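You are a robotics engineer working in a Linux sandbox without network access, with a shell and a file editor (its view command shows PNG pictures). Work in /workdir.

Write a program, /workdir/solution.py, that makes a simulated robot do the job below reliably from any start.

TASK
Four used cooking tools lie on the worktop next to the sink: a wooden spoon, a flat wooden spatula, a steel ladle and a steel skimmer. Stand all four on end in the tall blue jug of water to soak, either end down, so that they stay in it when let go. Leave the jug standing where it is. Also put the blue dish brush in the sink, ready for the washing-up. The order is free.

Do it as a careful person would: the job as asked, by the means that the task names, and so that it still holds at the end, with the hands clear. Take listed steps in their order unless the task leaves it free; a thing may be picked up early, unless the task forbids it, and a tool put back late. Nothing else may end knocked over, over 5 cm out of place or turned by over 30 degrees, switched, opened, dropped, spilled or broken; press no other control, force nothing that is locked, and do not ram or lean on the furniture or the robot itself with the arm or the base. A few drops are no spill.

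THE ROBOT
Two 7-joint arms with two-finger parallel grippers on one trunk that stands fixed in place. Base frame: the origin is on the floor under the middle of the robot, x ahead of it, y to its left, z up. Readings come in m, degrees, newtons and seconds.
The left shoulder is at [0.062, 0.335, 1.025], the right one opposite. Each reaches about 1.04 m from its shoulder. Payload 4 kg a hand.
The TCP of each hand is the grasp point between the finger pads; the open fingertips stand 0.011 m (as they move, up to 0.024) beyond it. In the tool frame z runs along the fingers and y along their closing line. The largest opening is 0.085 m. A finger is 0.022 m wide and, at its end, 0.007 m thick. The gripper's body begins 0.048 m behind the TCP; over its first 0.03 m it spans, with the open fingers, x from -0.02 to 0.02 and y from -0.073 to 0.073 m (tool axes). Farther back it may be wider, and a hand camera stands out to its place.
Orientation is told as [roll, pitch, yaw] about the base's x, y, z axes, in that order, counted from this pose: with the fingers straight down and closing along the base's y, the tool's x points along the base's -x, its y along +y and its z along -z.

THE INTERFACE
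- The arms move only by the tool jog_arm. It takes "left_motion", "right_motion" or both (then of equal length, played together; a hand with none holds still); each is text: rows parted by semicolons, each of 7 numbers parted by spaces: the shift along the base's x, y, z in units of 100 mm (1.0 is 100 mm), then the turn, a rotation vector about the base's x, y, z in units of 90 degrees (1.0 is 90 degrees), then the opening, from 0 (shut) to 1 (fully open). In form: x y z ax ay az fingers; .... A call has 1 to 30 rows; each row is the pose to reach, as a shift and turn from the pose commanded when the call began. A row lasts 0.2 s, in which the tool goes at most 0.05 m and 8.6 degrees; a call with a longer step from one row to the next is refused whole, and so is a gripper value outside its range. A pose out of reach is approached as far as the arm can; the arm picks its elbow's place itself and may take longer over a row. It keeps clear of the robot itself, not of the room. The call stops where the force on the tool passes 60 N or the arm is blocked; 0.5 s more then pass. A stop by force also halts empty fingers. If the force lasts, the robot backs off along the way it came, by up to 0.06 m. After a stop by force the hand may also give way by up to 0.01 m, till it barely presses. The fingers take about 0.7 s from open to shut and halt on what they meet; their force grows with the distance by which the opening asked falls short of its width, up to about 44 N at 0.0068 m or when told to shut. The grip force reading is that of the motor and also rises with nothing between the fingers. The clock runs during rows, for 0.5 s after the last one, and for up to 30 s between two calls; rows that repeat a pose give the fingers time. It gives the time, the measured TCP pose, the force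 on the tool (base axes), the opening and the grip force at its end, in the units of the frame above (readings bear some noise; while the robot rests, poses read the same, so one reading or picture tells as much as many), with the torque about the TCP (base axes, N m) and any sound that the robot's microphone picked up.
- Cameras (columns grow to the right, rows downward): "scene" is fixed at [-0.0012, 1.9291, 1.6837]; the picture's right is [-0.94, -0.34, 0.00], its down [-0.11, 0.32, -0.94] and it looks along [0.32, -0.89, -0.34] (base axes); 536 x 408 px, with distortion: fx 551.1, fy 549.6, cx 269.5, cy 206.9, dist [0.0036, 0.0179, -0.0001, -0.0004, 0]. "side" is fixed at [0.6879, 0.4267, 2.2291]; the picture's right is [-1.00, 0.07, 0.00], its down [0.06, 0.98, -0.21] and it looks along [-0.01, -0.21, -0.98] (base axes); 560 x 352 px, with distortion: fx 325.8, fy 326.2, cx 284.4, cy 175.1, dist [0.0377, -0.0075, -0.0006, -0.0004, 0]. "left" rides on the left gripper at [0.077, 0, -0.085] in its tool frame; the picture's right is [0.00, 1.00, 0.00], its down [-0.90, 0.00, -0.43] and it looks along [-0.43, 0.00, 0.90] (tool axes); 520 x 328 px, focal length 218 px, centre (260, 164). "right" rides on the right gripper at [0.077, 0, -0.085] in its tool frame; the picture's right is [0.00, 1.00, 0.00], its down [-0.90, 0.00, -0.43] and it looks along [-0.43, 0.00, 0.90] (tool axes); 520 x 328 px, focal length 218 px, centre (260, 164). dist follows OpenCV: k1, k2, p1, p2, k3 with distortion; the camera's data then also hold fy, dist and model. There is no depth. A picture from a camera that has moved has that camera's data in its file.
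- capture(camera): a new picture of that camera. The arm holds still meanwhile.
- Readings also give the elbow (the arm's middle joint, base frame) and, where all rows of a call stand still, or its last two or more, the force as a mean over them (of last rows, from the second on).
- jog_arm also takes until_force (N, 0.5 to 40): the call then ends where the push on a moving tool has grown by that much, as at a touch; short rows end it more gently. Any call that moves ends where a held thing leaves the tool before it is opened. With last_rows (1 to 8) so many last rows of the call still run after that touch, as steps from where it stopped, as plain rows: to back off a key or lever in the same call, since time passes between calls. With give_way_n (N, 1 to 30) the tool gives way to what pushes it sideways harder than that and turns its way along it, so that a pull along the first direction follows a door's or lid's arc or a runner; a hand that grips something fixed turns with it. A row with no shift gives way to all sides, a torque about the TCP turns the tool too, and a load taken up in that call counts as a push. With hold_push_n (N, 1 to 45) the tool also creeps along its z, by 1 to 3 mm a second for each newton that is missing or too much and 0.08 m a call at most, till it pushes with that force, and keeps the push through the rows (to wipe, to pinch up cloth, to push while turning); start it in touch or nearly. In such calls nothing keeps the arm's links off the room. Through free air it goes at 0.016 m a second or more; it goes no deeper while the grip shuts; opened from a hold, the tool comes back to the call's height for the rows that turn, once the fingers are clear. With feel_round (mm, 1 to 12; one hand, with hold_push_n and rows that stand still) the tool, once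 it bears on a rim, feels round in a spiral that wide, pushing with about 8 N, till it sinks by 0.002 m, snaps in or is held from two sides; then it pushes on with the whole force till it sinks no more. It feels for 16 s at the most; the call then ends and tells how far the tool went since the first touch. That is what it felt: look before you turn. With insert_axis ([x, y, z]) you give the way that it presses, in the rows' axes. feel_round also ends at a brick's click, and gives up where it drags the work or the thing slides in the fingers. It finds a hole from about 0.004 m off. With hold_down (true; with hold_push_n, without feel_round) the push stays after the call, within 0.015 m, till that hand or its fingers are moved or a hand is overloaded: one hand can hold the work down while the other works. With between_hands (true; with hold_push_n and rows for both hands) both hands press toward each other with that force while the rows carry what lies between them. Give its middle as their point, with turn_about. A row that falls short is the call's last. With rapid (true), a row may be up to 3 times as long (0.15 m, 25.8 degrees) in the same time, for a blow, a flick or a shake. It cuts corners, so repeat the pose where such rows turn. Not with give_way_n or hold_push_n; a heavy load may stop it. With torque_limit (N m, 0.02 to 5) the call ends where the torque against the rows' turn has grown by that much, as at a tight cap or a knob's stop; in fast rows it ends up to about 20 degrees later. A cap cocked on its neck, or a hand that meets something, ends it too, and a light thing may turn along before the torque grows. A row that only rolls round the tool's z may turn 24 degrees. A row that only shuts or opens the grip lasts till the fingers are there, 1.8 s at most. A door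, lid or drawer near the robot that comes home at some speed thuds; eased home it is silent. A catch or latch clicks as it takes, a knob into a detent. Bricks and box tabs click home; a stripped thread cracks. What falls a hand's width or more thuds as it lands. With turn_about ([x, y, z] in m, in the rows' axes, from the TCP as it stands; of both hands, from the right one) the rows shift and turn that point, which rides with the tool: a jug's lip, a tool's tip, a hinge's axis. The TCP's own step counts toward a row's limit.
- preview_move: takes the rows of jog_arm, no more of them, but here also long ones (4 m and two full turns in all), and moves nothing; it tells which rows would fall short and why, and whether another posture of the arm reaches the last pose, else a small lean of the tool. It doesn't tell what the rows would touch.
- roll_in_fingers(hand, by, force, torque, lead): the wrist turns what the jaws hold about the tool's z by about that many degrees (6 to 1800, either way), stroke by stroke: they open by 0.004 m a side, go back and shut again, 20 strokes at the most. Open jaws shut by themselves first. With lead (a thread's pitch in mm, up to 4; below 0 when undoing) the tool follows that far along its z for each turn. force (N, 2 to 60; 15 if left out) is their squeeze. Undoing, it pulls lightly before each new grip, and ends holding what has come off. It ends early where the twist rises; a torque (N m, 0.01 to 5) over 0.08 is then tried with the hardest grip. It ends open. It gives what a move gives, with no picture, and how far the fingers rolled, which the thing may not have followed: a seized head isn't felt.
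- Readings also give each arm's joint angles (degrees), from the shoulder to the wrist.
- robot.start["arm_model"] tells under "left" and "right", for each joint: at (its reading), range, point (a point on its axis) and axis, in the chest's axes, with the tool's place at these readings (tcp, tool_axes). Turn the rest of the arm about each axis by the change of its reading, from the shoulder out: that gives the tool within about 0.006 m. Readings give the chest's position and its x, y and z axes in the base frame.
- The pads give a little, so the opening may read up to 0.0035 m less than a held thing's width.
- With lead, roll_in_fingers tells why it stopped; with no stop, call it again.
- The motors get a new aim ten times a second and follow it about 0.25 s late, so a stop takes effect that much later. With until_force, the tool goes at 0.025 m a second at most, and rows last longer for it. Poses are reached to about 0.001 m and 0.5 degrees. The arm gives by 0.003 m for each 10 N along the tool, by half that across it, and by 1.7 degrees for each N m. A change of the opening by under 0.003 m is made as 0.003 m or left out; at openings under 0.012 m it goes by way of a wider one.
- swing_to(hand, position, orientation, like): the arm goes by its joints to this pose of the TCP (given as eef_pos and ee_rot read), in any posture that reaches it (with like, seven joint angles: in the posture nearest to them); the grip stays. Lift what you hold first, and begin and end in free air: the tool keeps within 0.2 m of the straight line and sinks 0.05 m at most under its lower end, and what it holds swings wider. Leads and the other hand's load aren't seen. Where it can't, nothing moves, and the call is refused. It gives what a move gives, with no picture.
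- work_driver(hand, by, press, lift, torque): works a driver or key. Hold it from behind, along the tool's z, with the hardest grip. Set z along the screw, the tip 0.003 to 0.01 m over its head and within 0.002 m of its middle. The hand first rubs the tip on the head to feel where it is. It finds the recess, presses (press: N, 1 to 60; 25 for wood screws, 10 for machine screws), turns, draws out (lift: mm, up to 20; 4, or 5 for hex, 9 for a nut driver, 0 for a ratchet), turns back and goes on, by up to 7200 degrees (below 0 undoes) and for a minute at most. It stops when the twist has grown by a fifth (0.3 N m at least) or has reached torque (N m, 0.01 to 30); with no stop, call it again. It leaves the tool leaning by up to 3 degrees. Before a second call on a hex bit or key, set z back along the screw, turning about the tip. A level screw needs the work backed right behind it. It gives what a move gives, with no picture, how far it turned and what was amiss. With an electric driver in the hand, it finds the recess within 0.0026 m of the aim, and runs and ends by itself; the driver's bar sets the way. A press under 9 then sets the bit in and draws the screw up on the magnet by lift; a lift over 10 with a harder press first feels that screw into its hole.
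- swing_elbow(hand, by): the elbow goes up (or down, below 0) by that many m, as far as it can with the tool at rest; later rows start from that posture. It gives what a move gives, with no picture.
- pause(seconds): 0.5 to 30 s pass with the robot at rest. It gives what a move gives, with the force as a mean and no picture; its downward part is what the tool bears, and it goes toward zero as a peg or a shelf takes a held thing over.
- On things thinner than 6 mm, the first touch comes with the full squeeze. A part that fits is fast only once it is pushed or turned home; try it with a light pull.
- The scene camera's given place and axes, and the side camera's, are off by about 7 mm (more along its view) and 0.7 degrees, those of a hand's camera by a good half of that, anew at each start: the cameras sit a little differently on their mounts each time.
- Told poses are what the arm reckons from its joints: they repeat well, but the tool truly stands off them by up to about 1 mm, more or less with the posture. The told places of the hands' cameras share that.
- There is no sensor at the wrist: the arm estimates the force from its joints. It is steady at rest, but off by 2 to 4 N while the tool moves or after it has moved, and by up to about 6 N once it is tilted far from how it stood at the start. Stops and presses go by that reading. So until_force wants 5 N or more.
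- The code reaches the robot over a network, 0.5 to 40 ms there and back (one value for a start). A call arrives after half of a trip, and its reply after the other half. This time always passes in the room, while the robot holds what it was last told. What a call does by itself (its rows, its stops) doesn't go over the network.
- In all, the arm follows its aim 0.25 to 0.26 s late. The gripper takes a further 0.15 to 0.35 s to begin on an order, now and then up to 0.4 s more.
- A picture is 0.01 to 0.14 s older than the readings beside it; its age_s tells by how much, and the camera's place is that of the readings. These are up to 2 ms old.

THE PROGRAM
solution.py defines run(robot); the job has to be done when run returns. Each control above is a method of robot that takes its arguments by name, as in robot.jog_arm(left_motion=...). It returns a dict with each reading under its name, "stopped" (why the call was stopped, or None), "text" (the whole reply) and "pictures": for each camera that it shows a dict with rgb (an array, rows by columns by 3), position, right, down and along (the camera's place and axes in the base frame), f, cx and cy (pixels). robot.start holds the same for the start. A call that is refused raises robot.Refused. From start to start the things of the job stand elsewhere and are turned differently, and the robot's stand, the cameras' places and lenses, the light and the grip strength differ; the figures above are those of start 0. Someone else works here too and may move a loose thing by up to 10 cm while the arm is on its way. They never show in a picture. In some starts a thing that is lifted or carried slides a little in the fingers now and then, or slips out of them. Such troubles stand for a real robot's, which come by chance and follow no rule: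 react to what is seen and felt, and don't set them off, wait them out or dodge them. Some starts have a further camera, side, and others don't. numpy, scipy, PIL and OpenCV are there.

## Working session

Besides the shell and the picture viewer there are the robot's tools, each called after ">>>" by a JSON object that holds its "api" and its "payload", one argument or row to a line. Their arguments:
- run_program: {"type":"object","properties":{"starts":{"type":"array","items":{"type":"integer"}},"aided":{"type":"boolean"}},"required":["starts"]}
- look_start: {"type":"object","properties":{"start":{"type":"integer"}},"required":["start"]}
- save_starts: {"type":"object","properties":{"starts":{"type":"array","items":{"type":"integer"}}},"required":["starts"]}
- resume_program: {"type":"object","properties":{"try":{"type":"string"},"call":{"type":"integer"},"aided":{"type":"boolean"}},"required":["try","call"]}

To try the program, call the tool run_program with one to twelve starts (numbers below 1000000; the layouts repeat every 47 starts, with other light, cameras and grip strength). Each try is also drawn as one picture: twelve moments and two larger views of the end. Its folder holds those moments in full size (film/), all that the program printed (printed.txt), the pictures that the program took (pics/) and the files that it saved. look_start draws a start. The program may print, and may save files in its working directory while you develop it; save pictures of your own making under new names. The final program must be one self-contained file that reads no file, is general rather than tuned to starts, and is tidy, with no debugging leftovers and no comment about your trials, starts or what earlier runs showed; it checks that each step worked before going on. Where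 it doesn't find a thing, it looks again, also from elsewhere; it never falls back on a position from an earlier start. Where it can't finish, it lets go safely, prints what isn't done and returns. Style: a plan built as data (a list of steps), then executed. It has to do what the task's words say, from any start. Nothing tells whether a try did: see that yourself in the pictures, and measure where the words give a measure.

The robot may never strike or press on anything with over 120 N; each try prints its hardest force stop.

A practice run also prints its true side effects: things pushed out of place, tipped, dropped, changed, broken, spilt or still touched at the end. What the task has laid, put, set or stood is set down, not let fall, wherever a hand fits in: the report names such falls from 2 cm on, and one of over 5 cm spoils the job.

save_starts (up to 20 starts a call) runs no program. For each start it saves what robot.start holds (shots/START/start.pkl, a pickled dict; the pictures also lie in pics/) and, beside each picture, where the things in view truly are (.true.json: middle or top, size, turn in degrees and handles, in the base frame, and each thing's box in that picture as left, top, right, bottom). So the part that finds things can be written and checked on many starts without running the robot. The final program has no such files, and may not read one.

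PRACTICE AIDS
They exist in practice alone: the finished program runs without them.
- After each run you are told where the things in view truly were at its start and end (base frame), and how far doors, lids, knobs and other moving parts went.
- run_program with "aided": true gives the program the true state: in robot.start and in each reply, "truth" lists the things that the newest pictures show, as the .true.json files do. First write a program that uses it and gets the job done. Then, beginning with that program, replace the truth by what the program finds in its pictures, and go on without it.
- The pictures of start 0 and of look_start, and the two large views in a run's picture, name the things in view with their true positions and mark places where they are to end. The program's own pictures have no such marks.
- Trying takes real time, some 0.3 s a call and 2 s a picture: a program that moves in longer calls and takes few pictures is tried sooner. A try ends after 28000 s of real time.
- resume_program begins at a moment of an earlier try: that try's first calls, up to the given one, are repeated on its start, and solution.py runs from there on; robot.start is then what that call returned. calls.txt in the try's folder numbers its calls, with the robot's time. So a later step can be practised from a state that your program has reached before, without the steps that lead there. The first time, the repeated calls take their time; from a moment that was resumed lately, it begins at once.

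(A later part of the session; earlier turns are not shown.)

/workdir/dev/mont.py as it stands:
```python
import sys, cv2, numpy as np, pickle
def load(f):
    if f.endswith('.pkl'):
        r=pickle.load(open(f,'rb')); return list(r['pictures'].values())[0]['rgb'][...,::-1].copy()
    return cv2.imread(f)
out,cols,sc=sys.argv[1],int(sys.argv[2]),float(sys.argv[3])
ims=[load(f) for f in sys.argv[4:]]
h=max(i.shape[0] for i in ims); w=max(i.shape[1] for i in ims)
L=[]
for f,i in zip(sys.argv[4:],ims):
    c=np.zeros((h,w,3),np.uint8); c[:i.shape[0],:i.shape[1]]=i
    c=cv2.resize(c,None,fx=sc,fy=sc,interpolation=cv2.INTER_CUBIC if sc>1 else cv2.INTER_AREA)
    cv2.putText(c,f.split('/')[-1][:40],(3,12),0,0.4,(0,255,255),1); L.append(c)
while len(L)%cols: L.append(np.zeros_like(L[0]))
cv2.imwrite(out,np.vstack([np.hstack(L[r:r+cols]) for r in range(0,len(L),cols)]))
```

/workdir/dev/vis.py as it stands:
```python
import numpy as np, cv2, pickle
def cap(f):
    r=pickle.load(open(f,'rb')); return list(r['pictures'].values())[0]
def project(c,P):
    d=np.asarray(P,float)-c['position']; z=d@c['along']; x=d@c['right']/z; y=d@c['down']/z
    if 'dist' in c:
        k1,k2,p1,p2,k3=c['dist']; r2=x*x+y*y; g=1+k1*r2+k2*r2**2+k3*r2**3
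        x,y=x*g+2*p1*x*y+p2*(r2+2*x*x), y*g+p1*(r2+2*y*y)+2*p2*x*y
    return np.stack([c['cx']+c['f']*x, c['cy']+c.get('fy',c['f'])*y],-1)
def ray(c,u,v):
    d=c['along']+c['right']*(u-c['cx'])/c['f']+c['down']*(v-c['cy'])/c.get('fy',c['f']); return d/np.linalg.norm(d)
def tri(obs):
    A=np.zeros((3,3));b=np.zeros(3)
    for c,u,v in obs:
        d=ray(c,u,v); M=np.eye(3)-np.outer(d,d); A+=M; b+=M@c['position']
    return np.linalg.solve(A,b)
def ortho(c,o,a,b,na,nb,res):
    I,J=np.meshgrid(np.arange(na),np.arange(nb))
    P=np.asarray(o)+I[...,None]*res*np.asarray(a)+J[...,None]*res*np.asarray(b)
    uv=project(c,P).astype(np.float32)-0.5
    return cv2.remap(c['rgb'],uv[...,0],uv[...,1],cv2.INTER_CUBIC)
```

View /workdir/pics/m.png

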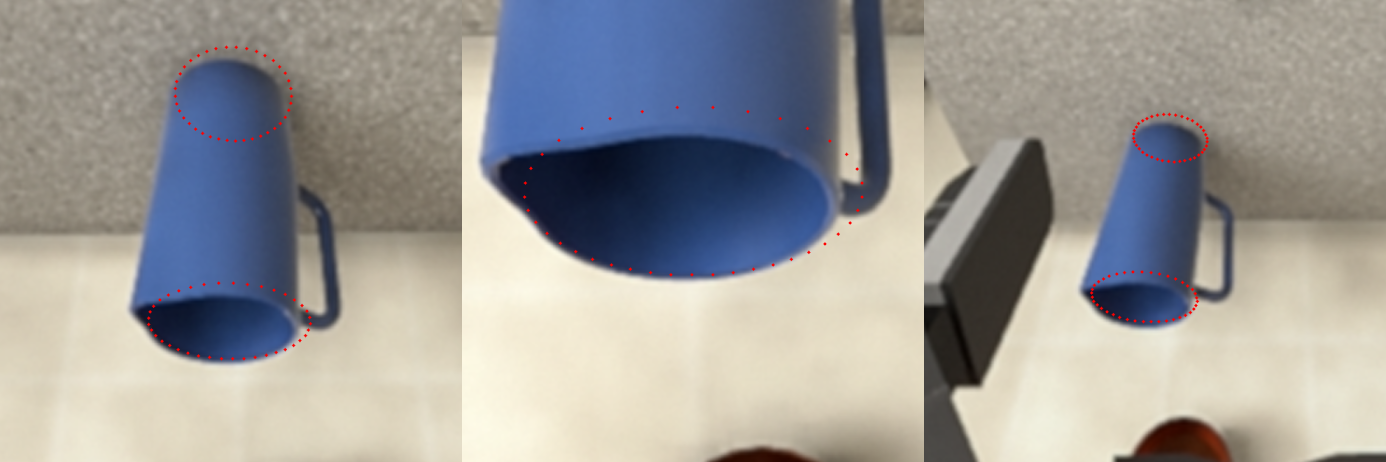

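```bash
cd /workdir; mkdir -p src; cat > src/a_head.py <<'E'
"""Stand four cooking tools in the blue jug and put the dish brush in the sink."""
import itertools
from dataclasses import dataclass

import cv2
import numpy as np
from scipy import ndimage, optimize
from scipy.spatial.transform import Rotation

EX, EY, UP = np.eye(3)
FINGERS_DOWN = np.diag([-1.0, 1.0, -1.0])


class Trouble(Exception):
    """A step could not be done as planned."""


# ---------------------------------------------------------------- geometry

def unit(v):
    return v / np.linalg.norm(v, axis=-1, keepdims=True)


def heading(degrees):
    """Level unit vector(s) at this angle from the x axis."""
    a = np.radians(degrees)
    return np.stack([np.cos(a), np.sin(a), np.zeros_like(a)], -1)


def bearing(v):
    return np.degrees(np.arctan2(v[1], v[0]))


def wrap(degrees):
    return (degrees + 180.0) % 360.0 - 180.0


def turn(axis, degrees):
    return Rotation.from_rotvec(np.multiply.outer(np.radians(degrees), axis)).as_matrix()


def frame(position, axes=np.eye(3)):
    pose = np.eye(4)
    pose[:3, :3], pose[:3, 3] = axes, position
    return pose


def shifted(pose, shift):
    return frame(pose[:3, 3] + shift, pose[:3, :3])


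def carry(pose, points):
    """Points given in a frame (or in each of a stack of frames), told in its parent."""
    if np.ndim(points) == 1:
        return pose[..., :3, :3] @ points + pose[..., :3, 3]
    return points @ np.swapaxes(pose[..., :3, :3], -1, -2) + pose[..., None, :3, 3]


def difference(a, b):
    """Shift and rotation vector that lead from pose a to pose b."""
    return b[:3, 3] - a[:3, 3], Rotation.from_matrix(b[:3, :3] @ a[:3, :3].T).as_rotvec()


def between(a, b, step, step_degrees):
    """Evenly spaced poses after a, up to b."""
    shift, spin = difference(a, b)
    n = int(max(1, np.ceil(np.linalg.norm(shift) / step), np.ceil(np.degrees(np.linalg.norm(spin)) / step_degrees)))
    return [frame(a[:3, 3] + shift * k / n, Rotation.from_rotvec(spin * k / n).as_matrix() @ a[:3, :3])
            for k in range(1, n + 1)]


def beads(a, b, radius, spacing=None):
    """Balls (x, y, z, r) that fill the rod from a to b."""
    n = int(np.ceil(np.linalg.norm(np.subtract(b, a)) / (spacing or 1.2 * radius))) + 1
    return np.c_[np.linspace(a, b, n), np.full(n, radius)]


def carry_balls(pose, balls):
    return np.c_[carry(pose, balls[:, :3]), balls[:, 3]]

E
cat > src/c_arm.py <<'E'

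# ---------------------------------------------------------------- the arms

def fingertip_reach(opening):
    """How far the fingertips stand beyond the TCP."""
    return 0.0245 - 0.057 * (1 - np.sqrt(1 - ((opening / 2 - 0.005) / 0.057) ** 2))


def euler_zyz(m, sign):
    return (np.arctan2(sign * m[..., 1, 2], sign * m[..., 0, 2]),
            sign * np.arccos(np.clip(m[..., 2, 2], -1, 1)),
            np.arctan2(sign * m[..., 2, 1], -sign * m[..., 2, 0]))


class Arm:
    """One arm: its kinematics, its newest readings and its plain motions."""

    UPPER, FORE, HAND = 0.4208, 0.3143, 0.3095
    STRETCH = 0.729
    SWIVELS = np.radians(np.arange(-80.0, 81.0, 10.0)) + 1e-3

    def __init__(self, robot, side):
        self.robot, self.side = robot, side
        model = robot.start["arm_model"][side]
        chest = frame(robot.start["chest position"], np.transpose(robot.start["chest axes"]))
        self.model_joints = np.array(model["at"])
        self.limits = np.array(model["range"])
        self.joint_points = carry(chest, np.array(model["point"]))
        self.joint_axes = unit(np.array(model["axis"]) @ chest[:3, :3].T)
        self.model_tcp = chest @ frame(model["tcp"], np.transpose(model["tool_axes"]))
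        self.shoulder = np.append(self.joint_points[0, :2], self.joint_points[1, 2])
        mirror = np.sign(self.joint_axes[0, 2])
        self.signs = np.array([mirror, 1, -mirror, 1, -mirror, 1, -mirror])
        self.opening = 0.085
        self.read(robot.start)

    def read(self, reply):
        angles = Rotation.from_euler("xyz", reply[self.side + "_ee_rot"], degrees=True)
        self.pose = frame(reply[self.side + "_eef_pos"], angles.as_matrix() @ FINGERS_DOWN)
        self.joints = np.array(reply[self.side + "_joint angles"])
        self.width = reply[self.side + "_gripper_width"]
        self.force = np.array(reply[self.side + "_wrist_force"])
        self.reply = reply
        return reply["stopped"]

    def forward(self, joints):
        """Elbow places and TCP poses for rows of joint angles."""
        pose = np.tile(np.eye(4), (len(joints), 1, 1))
        for i, (point, axis) in enumerate(zip(self.joint_points, self.joint_axes)):
            if i == 3:
                elbow = carry(pose, point)
            step = np.tile(np.eye(4), (len(joints), 1, 1))
            step[:, :3, :3] = turn(axis, joints[:, i] - self.model_joints[i])
            step[:, :3, 3] = point - step[:, :3, :3] @ point
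            pose = pose @ step
        return elbow, pose @ self.model_tcp

    def extension(self, pose):
        """Distance from the shoulder to the wrist at this TCP pose."""
        return np.linalg.norm(pose[..., :3, 3] - self.HAND * pose[..., :3, 2] - self.shoulder, axis=-1)

    def postures(self, pose):
        """Joint angles that reach a pose with the elbow up, the easiest first, and their strain."""
        if not 0.27 < self.extension(pose) < self.STRETCH:
            return np.zeros((0, 7)), np.zeros(0)
        reach = pose[:3, 3] - self.HAND * pose[:3, 2] - self.shoulder
        d, along = np.linalg.norm(reach), unit(reach)
        rise = unit(UP - along * along[2])
        run = (d * d + self.UPPER ** 2 - self.FORE ** 2) / (2 * d)
        elbow = run * along + np.sqrt(self.UPPER ** 2 - run ** 2) * (
            np.outer(np.cos(self.SWIVELS), rise) + np.outer(np.sin(self.SWIVELS), np.cross(along, rise)))
        upper, fore = unit(elbow), unit(reach - elbow)
        hinge = unit(np.cross(upper, fore))
        at_shoulder = np.stack([np.cross(hinge, upper), hinge, upper], -1)
        at_wrist = np.stack([np.cross(hinge, fore), hinge, fore], 1) @ pose[:3, :3] @ np.diag([-1.0, -1.0, 1.0])
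        bend = np.arccos(np.sum(upper * fore, -1))
        joints = np.degrees(np.vstack([np.stack([*euler_zyz(at_shoulder, a), bend, *euler_zyz(at_wrist, b)], -1)
                                       for a in (1, -1) for b in (1, -1)])) * self.signs
        room = np.minimum(joints - self.limits[:, 0], self.limits[:, 1] - joints)
        strain = (np.tile(self.SWIVELS, 4) ** 2 + ((joints[:, [0, 2, 4]] / 120) ** 2).sum(1)
                  + (np.clip(1 - room / 25, 0, None) ** 2).sum(1))
        order = [i for i in np.argsort(strain) if room[i].min() > 4]
        return joints[order], strain[order]

    def rows(self, poses):
        return "; ".join(" ".join("%.4f" % v for v in (*shift * 10, *spin / (np.pi / 2), self.opening / 0.085))
                         for shift, spin in (difference(self.pose, pose) for pose in poses))

    def glide(self, waypoints, step=0.025, step_degrees=5.0, **options):
        """Go through the waypoints in straight lines; gives the reason for a stop, or None."""
        poses = []
        for waypoint in waypoints:
            poses += between(poses[-1] if poses else self.pose, waypoint, step, step_degrees)
        for first in range(0, len(poses), 30):
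            batch = poses[first:first + 30]
            if first and np.linalg.norm(batch[0][:3, 3] - self.pose[:3, 3]) > step + 0.015:
                return "fell short"
            stopped = self.read(self.robot.jog_arm(**{self.side + "_motion": self.rows(batch)}, **options))
            if stopped:
                return stopped
        return None

    def set_fingers(self, opening):
        self.opening = opening
        self.read(self.robot.jog_arm(**{self.side + "_motion": self.rows([self.pose] * 3)}))

    def swing(self, pose, joints):
        angles = Rotation.from_matrix(pose[:3, :3] @ FINGERS_DOWN).as_euler("xyz", degrees=True)
        return self.read(self.robot.swing_to(hand=self.side, position=pose[:3, 3].tolist(),
                                             orientation=angles.tolist(), like=joints.tolist()))

E
cat src/a_head.py src/c_arm.py > solution.py; cat >> solution.py <<'E'
import pickle
np.set_printoptions(precision=4,suppress=True,linewidth=200)
def lookat(pos, target, xhint):
    z=unit(np.array(target)-pos); x=unit(xhint-z*(z@xhint)); return frame(pos,np.c_[x,np.cross(z,x),z])
def run(robot):
    L,R=Arm(robot,'left'),Arm(robot,'right')
    def st(a,tag,T=None):
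        print(tag,a.reply['stopped'],'t',a.reply['t'],a.pose[:3,3],'err',None if T is None else (a.pose[:3,3]-T[:3,3]),a.joints,a.force,a.width,a.reply[a.side+'_grasp_force'])
    def sw(a,T,tag):
        q,s=a.postures(T)
        if not len(q): print(tag,'no ik',a.extension(T)); return
        print('  like',q[0].round(1),'fk err',a.forward(q[:1])[1][0][:3,3]-T[:3,3])
        try: a.swing(T,q[0]); st(a,tag,T)
        except robot.Refused as e: print(tag,'refused',e)
    def cap(c,n): pickle.dump(robot.capture(camera=c),open(f'cap_{n}.pkl','wb'))
    sw(L,frame([0.55,0.3,1.2],turn(EY,-20)@turn(UP,180)@FINGERS_DOWN),'L1')
    print(L.reply['text'])
    sw(R,frame([0.55,-0.3,1.2],turn(EY,-20)@turn(UP,180)@FINGERS_DOWN),'R1')
    cap('right','s1'); cap('left','s2')
    sw(R,frame([0.7,-0.2,1.25],turn(EY,-90)@turn(UP,180)@FINGERS_DOWN),'R2')
    sw(L,lookat(np.array([0.6,0.03,1.27]),[0.63,-0.2,1.29],UP),'L2')
    cap('left','g1')
    R.set_fingers(0.011); st(R,'shut')
    R.glide([R.pose@frame([0,0,0],turn(UP,90))]); st(R,'roll')
    cap('left','g2')
    R.set_fingers(0.085)
    sw(L,frame([0.55,0.3,1.2],turn(EY,-20)@turn(UP,180)@FINGERS_DOWN),'L1')
    sw(R,frame([0.8,-0.08,1.02],turn(UP,20)@turn(EY,-35)@turn(UP,180)@FINGERS_DOWN),'R3'); cap('right','b1')
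    sw(R,frame([0.86,-0.13,0.98],turn(UP,55)@turn(EY,-65)@turn(UP,180)@FINGERS_DOWN),'R4'); cap('right','b2')
    sw(L,frame([0.86,0.08,0.98],turn(UP,-50)@turn(EY,-70)@turn(UP,180)@FINGERS_DOWN),'L4'); cap('left','b3')
    sw(L,frame([0.55,0.3,1.2],turn(EY,-20)@turn(UP,180)@FINGERS_DOWN),'L1')
    sw(R,frame([0.6,-0.3,1.1],turn(EY,-20)@turn(UP,180)@FINGERS_DOWN),'R1')
    T=frame([0.577,-0.252,1.02],turn(UP,-90)@FINGERS_DOWN)
    sw(R,T,'pre'); cap('right','k1')
    R.set_fingers(0.032); st(R,'open')
    T=shifted(T,[0,0,-0.09]); R.glide([T]); st(R,'low',T); cap('right','k2')
    R.glide([shifted(T,[0,0,-0.015])],step=0.001,until_force=6); st(R,'touch'); print(R.reply['text'][:300])
    R.glide([R.pose]); st(R,'rest')
    R.glide([shifted(R.pose,[0,0,0.001])]); st(R,'up1')
    R.glide([shifted(R.pose,[0,0,0.001])]); st(R,'up1')
    R.set_fingers(0); st(R,'shut'); cap('right','k3')
    R.glide([shifted(R.pose,[0,-0.05,0.002])]); st(R,'slide')
    R.glide([shifted(R.pose,[0,0,0.1])]); st(R,'lift'); print([t for t in robot.capture(camera='right')['truth'] if t['name'] in('skimmer','ladle','wooden spatula')])
    sw(R,frame([0.7,-0.2,1.3],turn(EY,-90)@turn(UP,180)@FINGERS_DOWN),'R2'); cap('right','k4')
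    sw(L,lookat(np.array([0.6,0.1,1.25]),[0.68,-0.2,1.27],UP),'L2'); cap('left','k5')
    print([t for t in L.reply['truth'] if t['name']=='skimmer'])
E
```

```text
(no output)
```

>>> {"api": "run_program", "payload": {
  "starts": [1],
  "aided": true
}}

```text
start 1: the program ran to its end; ended at 118 s after 38 calls; force stops 0; side effects: tool rail skimmer is still touched; picture: runs/004_start1/film.png
truly, at the start (base frame, m): wooden spoon middle [0.667, 0.028, 0.904], turned 0.0 degrees; enamel jug middle [0.981, -0.296, 0.995], turned 57.0 degrees; wooden spatula middle [0.557, -0.027, 0.904], turned 0.0 degrees; ladle middle [0.675, -0.349, 0.913], turned 158.0 degrees; skimmer middle [0.577, -0.308, 0.902], turned 0.0 degrees; dish brush middle [0.882, -0.035, 0.92], turned -176.0 degrees; sink bowl inside top [0.767, 0.44, 0.73], turned -90.0 degrees
truly, at the end (base frame, m): wooden spoon middle [0.667, 0.028, 0.904], turned 0.0 degrees; enamel jug middle [0.981, -0.296, 0.995], turned 57.0 degrees; wooden spatula middle [0.556, -0.028, 0.902], turned 0.0 degrees; ladle middle [0.675, -0.349, 0.913], turned 158.0 degrees; skimmer middle [0.723, -0.199, 1.243], turned -90.0 degrees; dish brush middle [0.882, -0.035, 0.92], turned -176.0 degrees; sink bowl inside top [0.767, 0.44, 0.73], turned -90.0 degrees; small copper pan middle [1.085, -0.28, 1.318], turned -90.0 degrees
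truly, parts that move: tap spout turns from 0 (shut) to 60 (open) degrees: 0 at the start, 0 to 0 on the way, 0 at the end; tap lever turns from 0 (shut) to 40 (open) degrees: -0 at the start, -0 to -0 on the way, -0 at the end; sink unit cupboard door turns from 0 (shut) to 94 (open) degrees: 0 at the start, 0 to 0 on the way, 0 at the end
and): the force on the tool changed by as much as was asked; the commanded pose now lies on the row's line, as far along as the tool got t 94.1 [ 0.5773 -0.252   0.923 ] err None [ 7.7 34.8 -1.2 81.2  0.6 63.8 81.4] [-0.4 -0.6  2.3] 0.0326 0.3
t: 94.1
left_eef_pos: [0.5503, 0.2998, 1.1998]
left_ee_rot: [0.2, 20.0, -179.8]
left_wrist_force: [-0.9, 0.6, -0.5]
left_wrist_torque: [-0.3, -0.13, -0.01]
left_gripper_width: 0.0851
left_grasp_force: 0.1
left_joint angles: [4.1, 10.4, -0.1, 70.2, 1.3, 79.6, -4.3]
left_elbow: [0.1361, 0.3301, 1.439]
rest None t 94.8 [ 0.5772 -0.252   0.923 ] err None [ 7.7 34.8 -1.2 81.3  0.6 63.7 81.4] [-0.4 -0.6  1.9] 0.0326 0.0
up1 None t 95.5 [ 0.577  -0.2518  0.9241] err None [ 7.7 34.7 -1.1 81.2  0.5 63.9 81. ] [-0.7 -0.5  0.3] 0.0326 0.1
up1 None t 96.2 [ 0.5774 -0.2517  0.9247] err None [ 7.7 34.7 -1.1 81.   0.5 64.1 81. ] [-1.  -0.6  0.1] 0.0326 0.1
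shut None t 97.9 [ 0.5775 -0.2517  0.9249] err None [ 7.7 34.7 -1.1 81.   0.5 64.1 81. ] [-0.7 -0.7  0.3] 0.0118 43.9
slide None t 99.1 [ 0.5766 -0.3016  0.9261] err None [ 2.1 33.9 -1.2 82.2  0.5 63.7 86.5] [-0.7 -0.1 -0.1] 0.0118 44.3
lift None t 100.4 [ 0.5766 -0.3015  1.0271] err None [ 1.9 29.6 -1.7 70.4  0.7 80.  86.3] [ 0.2 -0.1 -0.8] 0.0118 43.8
[{'name': 'wooden spatula', 'centre': [0.556, -0.028, 0.902], 'size': [0.056, 0.004, 0.32], 'yaw': 0.0, 'tilt': 90, 'foot_top_z': [0.9, 0.904]}, {'name': 'ladle', 'centre': [0.675, -0.349, 0.913], 'size': [0.076, 0.026, 0.318], 'yaw': 158.0, 'tilt': 90, 'foot_top_z': [0.9, 0.926]}, {'name': 'skimmer', 'centre': [0.576, -0.358, 1.004], 'size': [0.096, 0.004, 0.338], 'yaw': 0.0, 'tilt': 90, 'foot_top_z': [1.002, 1.007]}]
  like [ 21.2  10.   -0.3 106.2 -41.6 -33.4  36.6] fk err [-0.0004  0.0012  0.0002]
solution.py:235: UserWarning: Gimbal lock detected. Setting third angle to zero since it is not possible to uniquely determine all angles.
  sw(R,frame([0.7,-0.2,1.3],turn(EY,-90)@turn(UP,180)@FINGERS_DOWN),'R2'); cap('right','k4')
R2 None t 108.3 [ 0.6999 -0.1995  1.2995] err [-0.0001  0.0005 -0.0005] [ 20.7  10.   -0.5 106.4 -40.8 -33.4  35.7] [-3.2  0.5 -2. ] 0.0118 43.9
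  like [ -8.4  28.1   0.1  93.7  83.4 -86.5 -57.8] fk err [-0.     -0.0011 -0.0005]
L2 None t 117.7 [0.6    0.1002 1.2501] err [0.     0.0002 0.0001] [-10.1  28.3  -2.2  93.6  84.  -85.8 -57.7] [ 0.9 -0.6 -1.2] 0.0851 0.1
[{'name': 'skimmer', 'centre': [0.723, -0.199, 1.243], 'size': [0.096, 0.004, 0.338], 'yaw': -90.0, 'tilt': 180, 'foot_top_z': [1.074, 1.412]}]
```

```bash
cd /workdir; R=runs/004_start1; grep -v "^left_\|^right_\|^chest\|Warn" $R/printed.txt | head -34 | cut -c1-210; python3 dev/mont.py pics/m.png 4 0.95 $R/cap_{s1,s2,g1,g2,b1,b2,b3,k1,k2,k3,k4,k5}.pkl
```

```text
  like [ 4.6 10.3  0.2 70.1  1.5 79.6 -4.5] fk err [-0.0001 -0.0014 -0.0001]
L1 None t 8.4 [0.5501 0.3005 1.2003] err [0.0001 0.0005 0.0003] [ 3.1 10.3 -1.4 70.2  1.8 79.5 -4.8] [-3.   0.3 -0.8] 0.0851 0.1
t: 8.4
  like [ 4.3 10.3 -0.2 70.1  1.6 79.6 -4.5] fk err [-0.0001  0.0014 -0.    ]
R1 None t 17.0 [ 0.5501 -0.3003  1.2   ] err [ 0.0001 -0.0003  0.    ] [ 6.8 10.3  3.3 70.1  0.8 79.7 -3.6] [-0.6 -0.4 -0.2] 0.0851 0.1
  like [ 21.3  13.8  -0.2 112.  -34.  -40.9  27. ] fk err [-0.0004  0.0012  0.0002]
  sw(R,frame([0.7,-0.2,1.25],turn(EY,-90)@turn(UP,180)@FINGERS_DOWN),'R2')
R2 None t 23.8 [ 0.7    -0.2007  1.2498] err [ 0.     -0.0007 -0.0002] [ 21.2  13.5   0.3 112.  -33.3 -40.1  26.5] [-2.2  0.3 -0.5] 0.0851 0.0
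  like [ 10.2  32.3  17.4  85.2  76.1 -93.7 -64.3] fk err [ 0.003  -0.001  -0.0026]
L2 None t 33.7 [0.6    0.0303 1.2705] err [0.     0.0003 0.0005] [  8.8  31.5  15.3  85.6  77.  -92.9 -64.2] [ 2.3 -0.8 -1.5] 0.0851 0.0
shut None t 36.0 [ 0.7001 -0.2003  1.2502] err None [ 21.4  13.5   0.4 111.9 -33.5 -40.1  26.7] [-3.6  0.6 -0.6] 0.0111 0.0
roll None t 40.1 [ 0.7004 -0.1999  1.25  ] err None [  8.6  14.4 -15.4 111.3 -36.4 -42.4 -57.6] [-4.5  0.1 -0.3] 0.0111 0.1
  like [ 4.6 10.3  0.2 70.1  1.5 79.6 -4.5] fk err [-0.0001 -0.0014 -0.0001]
L1 None t 51.5 [0.5499 0.2995 1.1999] err [-0.0001 -0.0005 -0.0001] [ 2.  10.4 -3.3 70.1  2.5 79.6 -5. ] [-0.8  1.6 -1.5] 0.0851 0.1
  like [18.2 44.3 -0.1 55.3 -1.3 45.4  2.4] fk err [-0.0005  0.0013  0.    ]
R3 None t 56.6 [ 0.8002 -0.0798  1.0194] err [ 0.0002  0.0002 -0.0006] [17.8 44.5 -0.8 54.9 -0.6 45.9  2. ] [-0.2 -0.2  1.3] 0.0851 0.0
  like [ -7.5  58.5 -11.7  57.7 -67.7  46.4 101.9] fk err [-0.0011  0.0009  0.0026]
R4 None t 62.3 [ 0.8602 -0.1297  0.9802] err [0.0002 0.0003 0.0002] [ -8.4  59.  -14.1  57.2 -65.   45.4 100.9] [ 0.3 -0.9 -0.3] 0.0851 0.0
  like [  8.2  56.9  12.   66.7  78.  -50.2 -63.9] fk err [ 0.0011 -0.001  -0.0027]
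L4 None t 69.5 [0.8599 0.0803 0.98  ] err [-0.0001  0.0003  0.    ] [  7.   56.4   9.7  67.   79.4 -49.2 -63.8] [ 1.9 -0.4 -2. ] 0.0851 0.1
  like [ 4.6 10.3  0.2 70.1  1.5 79.6 -4.5] fk err [-0.0001 -0.0014 -0.0001]
L1 None t 76.7 [0.55   0.2997 1.1997] err [ 0.     -0.0003 -0.0003] [ 4.1 10.3 -0.1 70.2  1.4 79.6 -4.3] [-1.  -0.1 -0.9] 0.0851 0.0
  like [ 3.8 17.  -0.1 79.6  1.6 63.4 -4.4] fk err [-0.0001  0.0014 -0.    ]
R1 None t 82.7 [ 0.6002 -0.2999  1.1   ] err [0.0002 0.0001 0.    ] [ 4.2 16.9  0.7 79.9  1.  63.1 -3.9] [ 0.   0.5 -0.7] 0.0851 0.1
  like [ 8.5 30.6 -0.1 70.   0.1 79.5 81.4] fk err [-0.0002  0.0013 -0.    ]
pre None t 87.7 [ 0.5769 -0.2527  1.02  ] err [-0.0001 -0.0007  0.    ] [ 8.4 30.5 -0.2 70.1  0.3 79.4 81.2] [ 0.  -1.6  0.8] 0.0851 0.0
open None t 89.8 [ 0.5769 -0.2526  1.02  ] err None [ 8.4 30.5 -0.2 70.1  0.3 79.4 81.2] [-0.4 -2.   0.4] 0.0326 0.0
low None t 91.2 [ 0.5769 -0.2513  0.9297] err [-0.0001  0.0007 -0.0003] [ 7.8 34.4 -1.1 80.7  0.5 64.8 81.4] [-0.2 -1.1  0.3] 0.0326 0.0
touch stopped in row 12 (right hand): the force on the tool changed by as much as was asked; the commanded pose now lies on the row's line, as far along as the tool got t 94.1 [ 0.5773 -0.252   0.923 ] err None
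t: 94.1
rest None t 94.8 [ 0.5772 -0.252   0.923 ] err None [ 7.7 34.8 -1.2 81.3  0.6 63.7 81.4] [-0.4 -0.6  1.9] 0.0326 0.0
up1 None t 95.5 [ 0.577  -0.2518  0.9241] err None [ 7.7 34.7 -1.1 81.2  0.5 63.9 81. ] [-0.7 -0.5  0.3] 0.0326 0.1
up1 None t 96.2 [ 0.5774 -0.2517  0.9247] err None [ 7.7 34.7 -1.1 81.   0.5 64.1 81. ] [-1.  -0.6  0.1] 0.0326 0.1
shut None t 97.9 [ 0.5775 -0.2517  0.9249] err None [ 7.7 34.7 -1.1 81.   0.5 64.1 81. ] [-0.7 -0.7  0.3] 0.0118 43.9
```

View /workdir/pics/m.png

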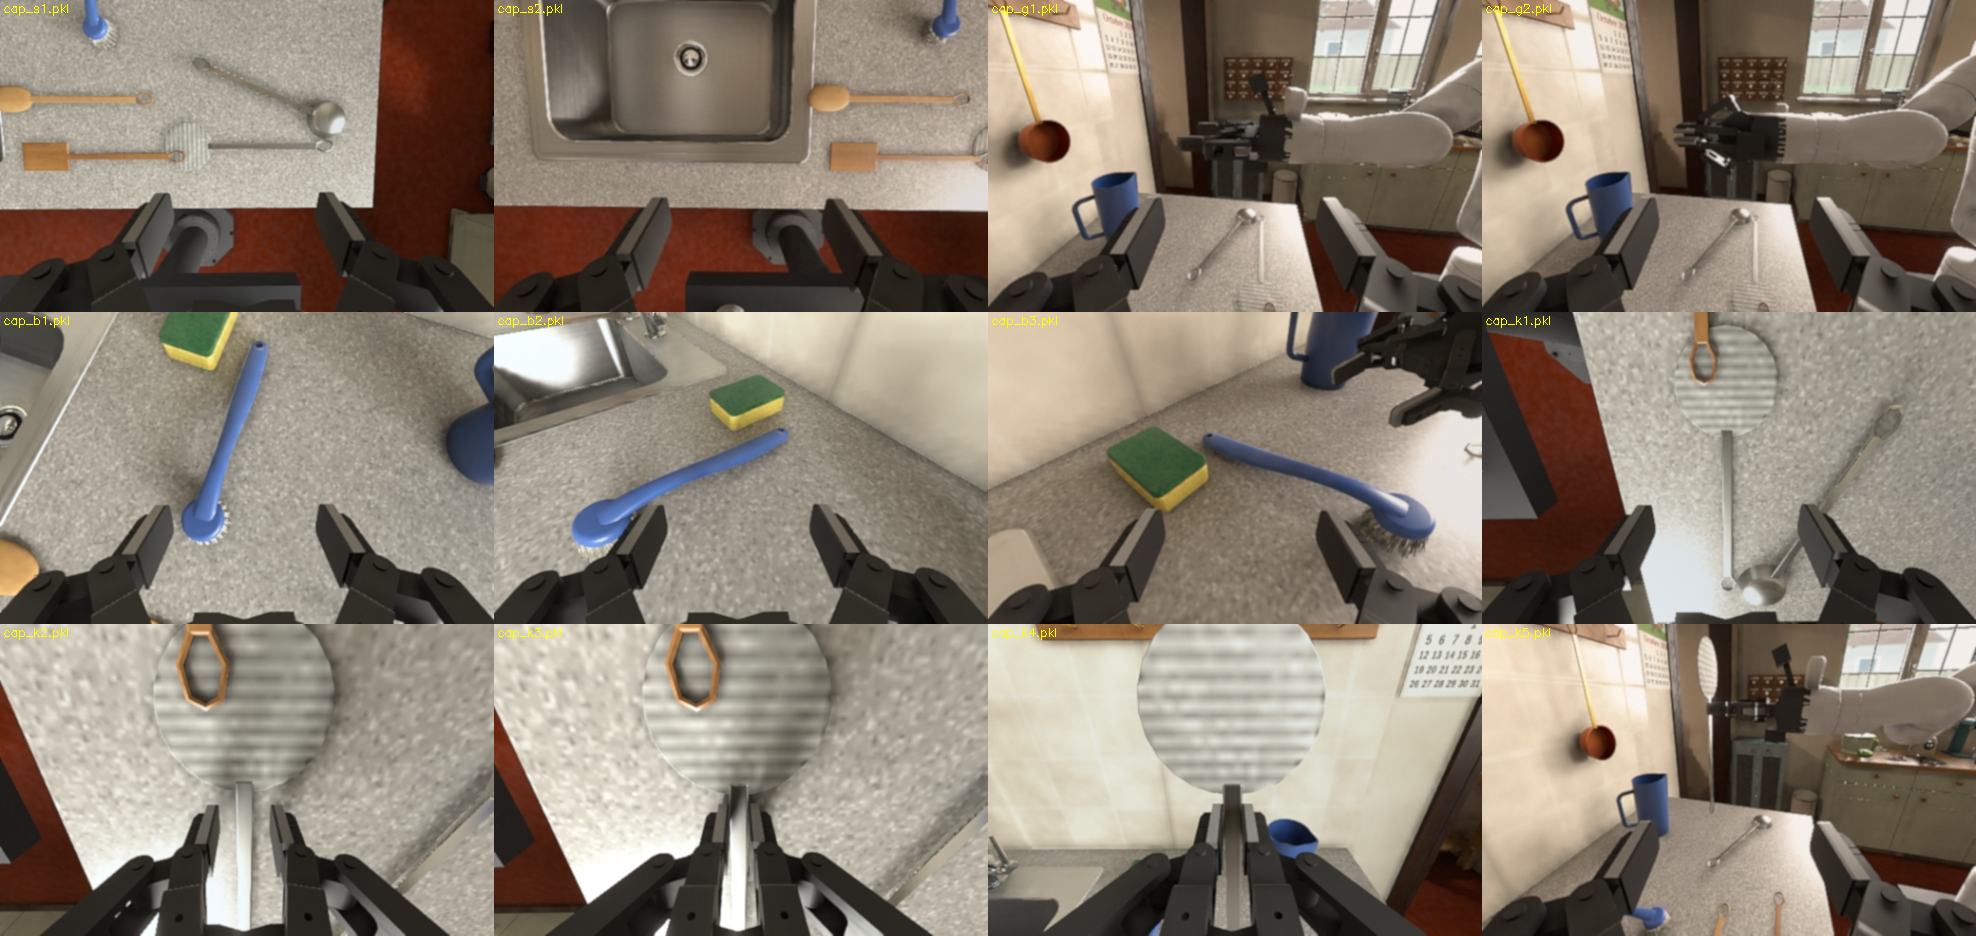

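```bash
cd /workdir; python3 - <<'E'
import sys; sys.path.insert(0,'/workdir/dev')
from vis import *
np.set_printoptions(precision=4,suppress=True)
R='/workdir/runs/004_start1/'
c=lambda n:cap(R+f'cap_{n}.pkl')
def grid(im,res,x0,y0,sx=1,sy=1):
    im=im[...,::-1].copy(); im=(255*(im/255.)**0.6).astype(np.uint8)
    for k in range(-40,41):
        x=int((k*0.02-x0)/res*sx); y=int((k*0.02-y0)/res*sy)
        if 0<=x<im.shape[1]: im[::4,x]=(0,0,255); cv2.putText(im,str(k*20),(x+1,10),0,0.33,(0,255,255),1)
        if 0<=y<im.shape[0]: im[y,::4]=(0,0,255); cv2.putText(im,str(k*20),(0,y),0,0.33,(0,255,255),1)
    return im
res=0.0005
L=[]
for n in ('g1','g2'):
    L.append(grid(ortho(c(n),[0.7-0.26,-0.2,1.25+0.13],[1,0,0],[0,0,-1],620,420,res),res,-0.26,0.13,1,-1))
top=np.hstack(L); L=[]
a=np.array([np.cos(np.radians(-176)),np.sin(np.radians(-176)),0]); b=np.array([-a[1],a[0],0]); o=np.array([0.882,-0.035,0.9])
for n in ('b2','b3'):
    L.append(grid(ortho(c(n),o-0.155*a+[0,0,0.08],a,[0,0,-1],620,220,res),res,-0.155,0.08,1,-1))
mid=np.hstack(L); L=[]
for z in (0.02,0.035):
    L.append(grid(ortho(c('b1'),o-0.155*a+0.05*b+[0,0,z],a,-b,620,200,res),res,-0.155,0.05,1,-1))
cv2.imwrite('pics/m.png',np.vstack([top,mid,np.hstack(L)]))
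E
```

```text
(no output)
```

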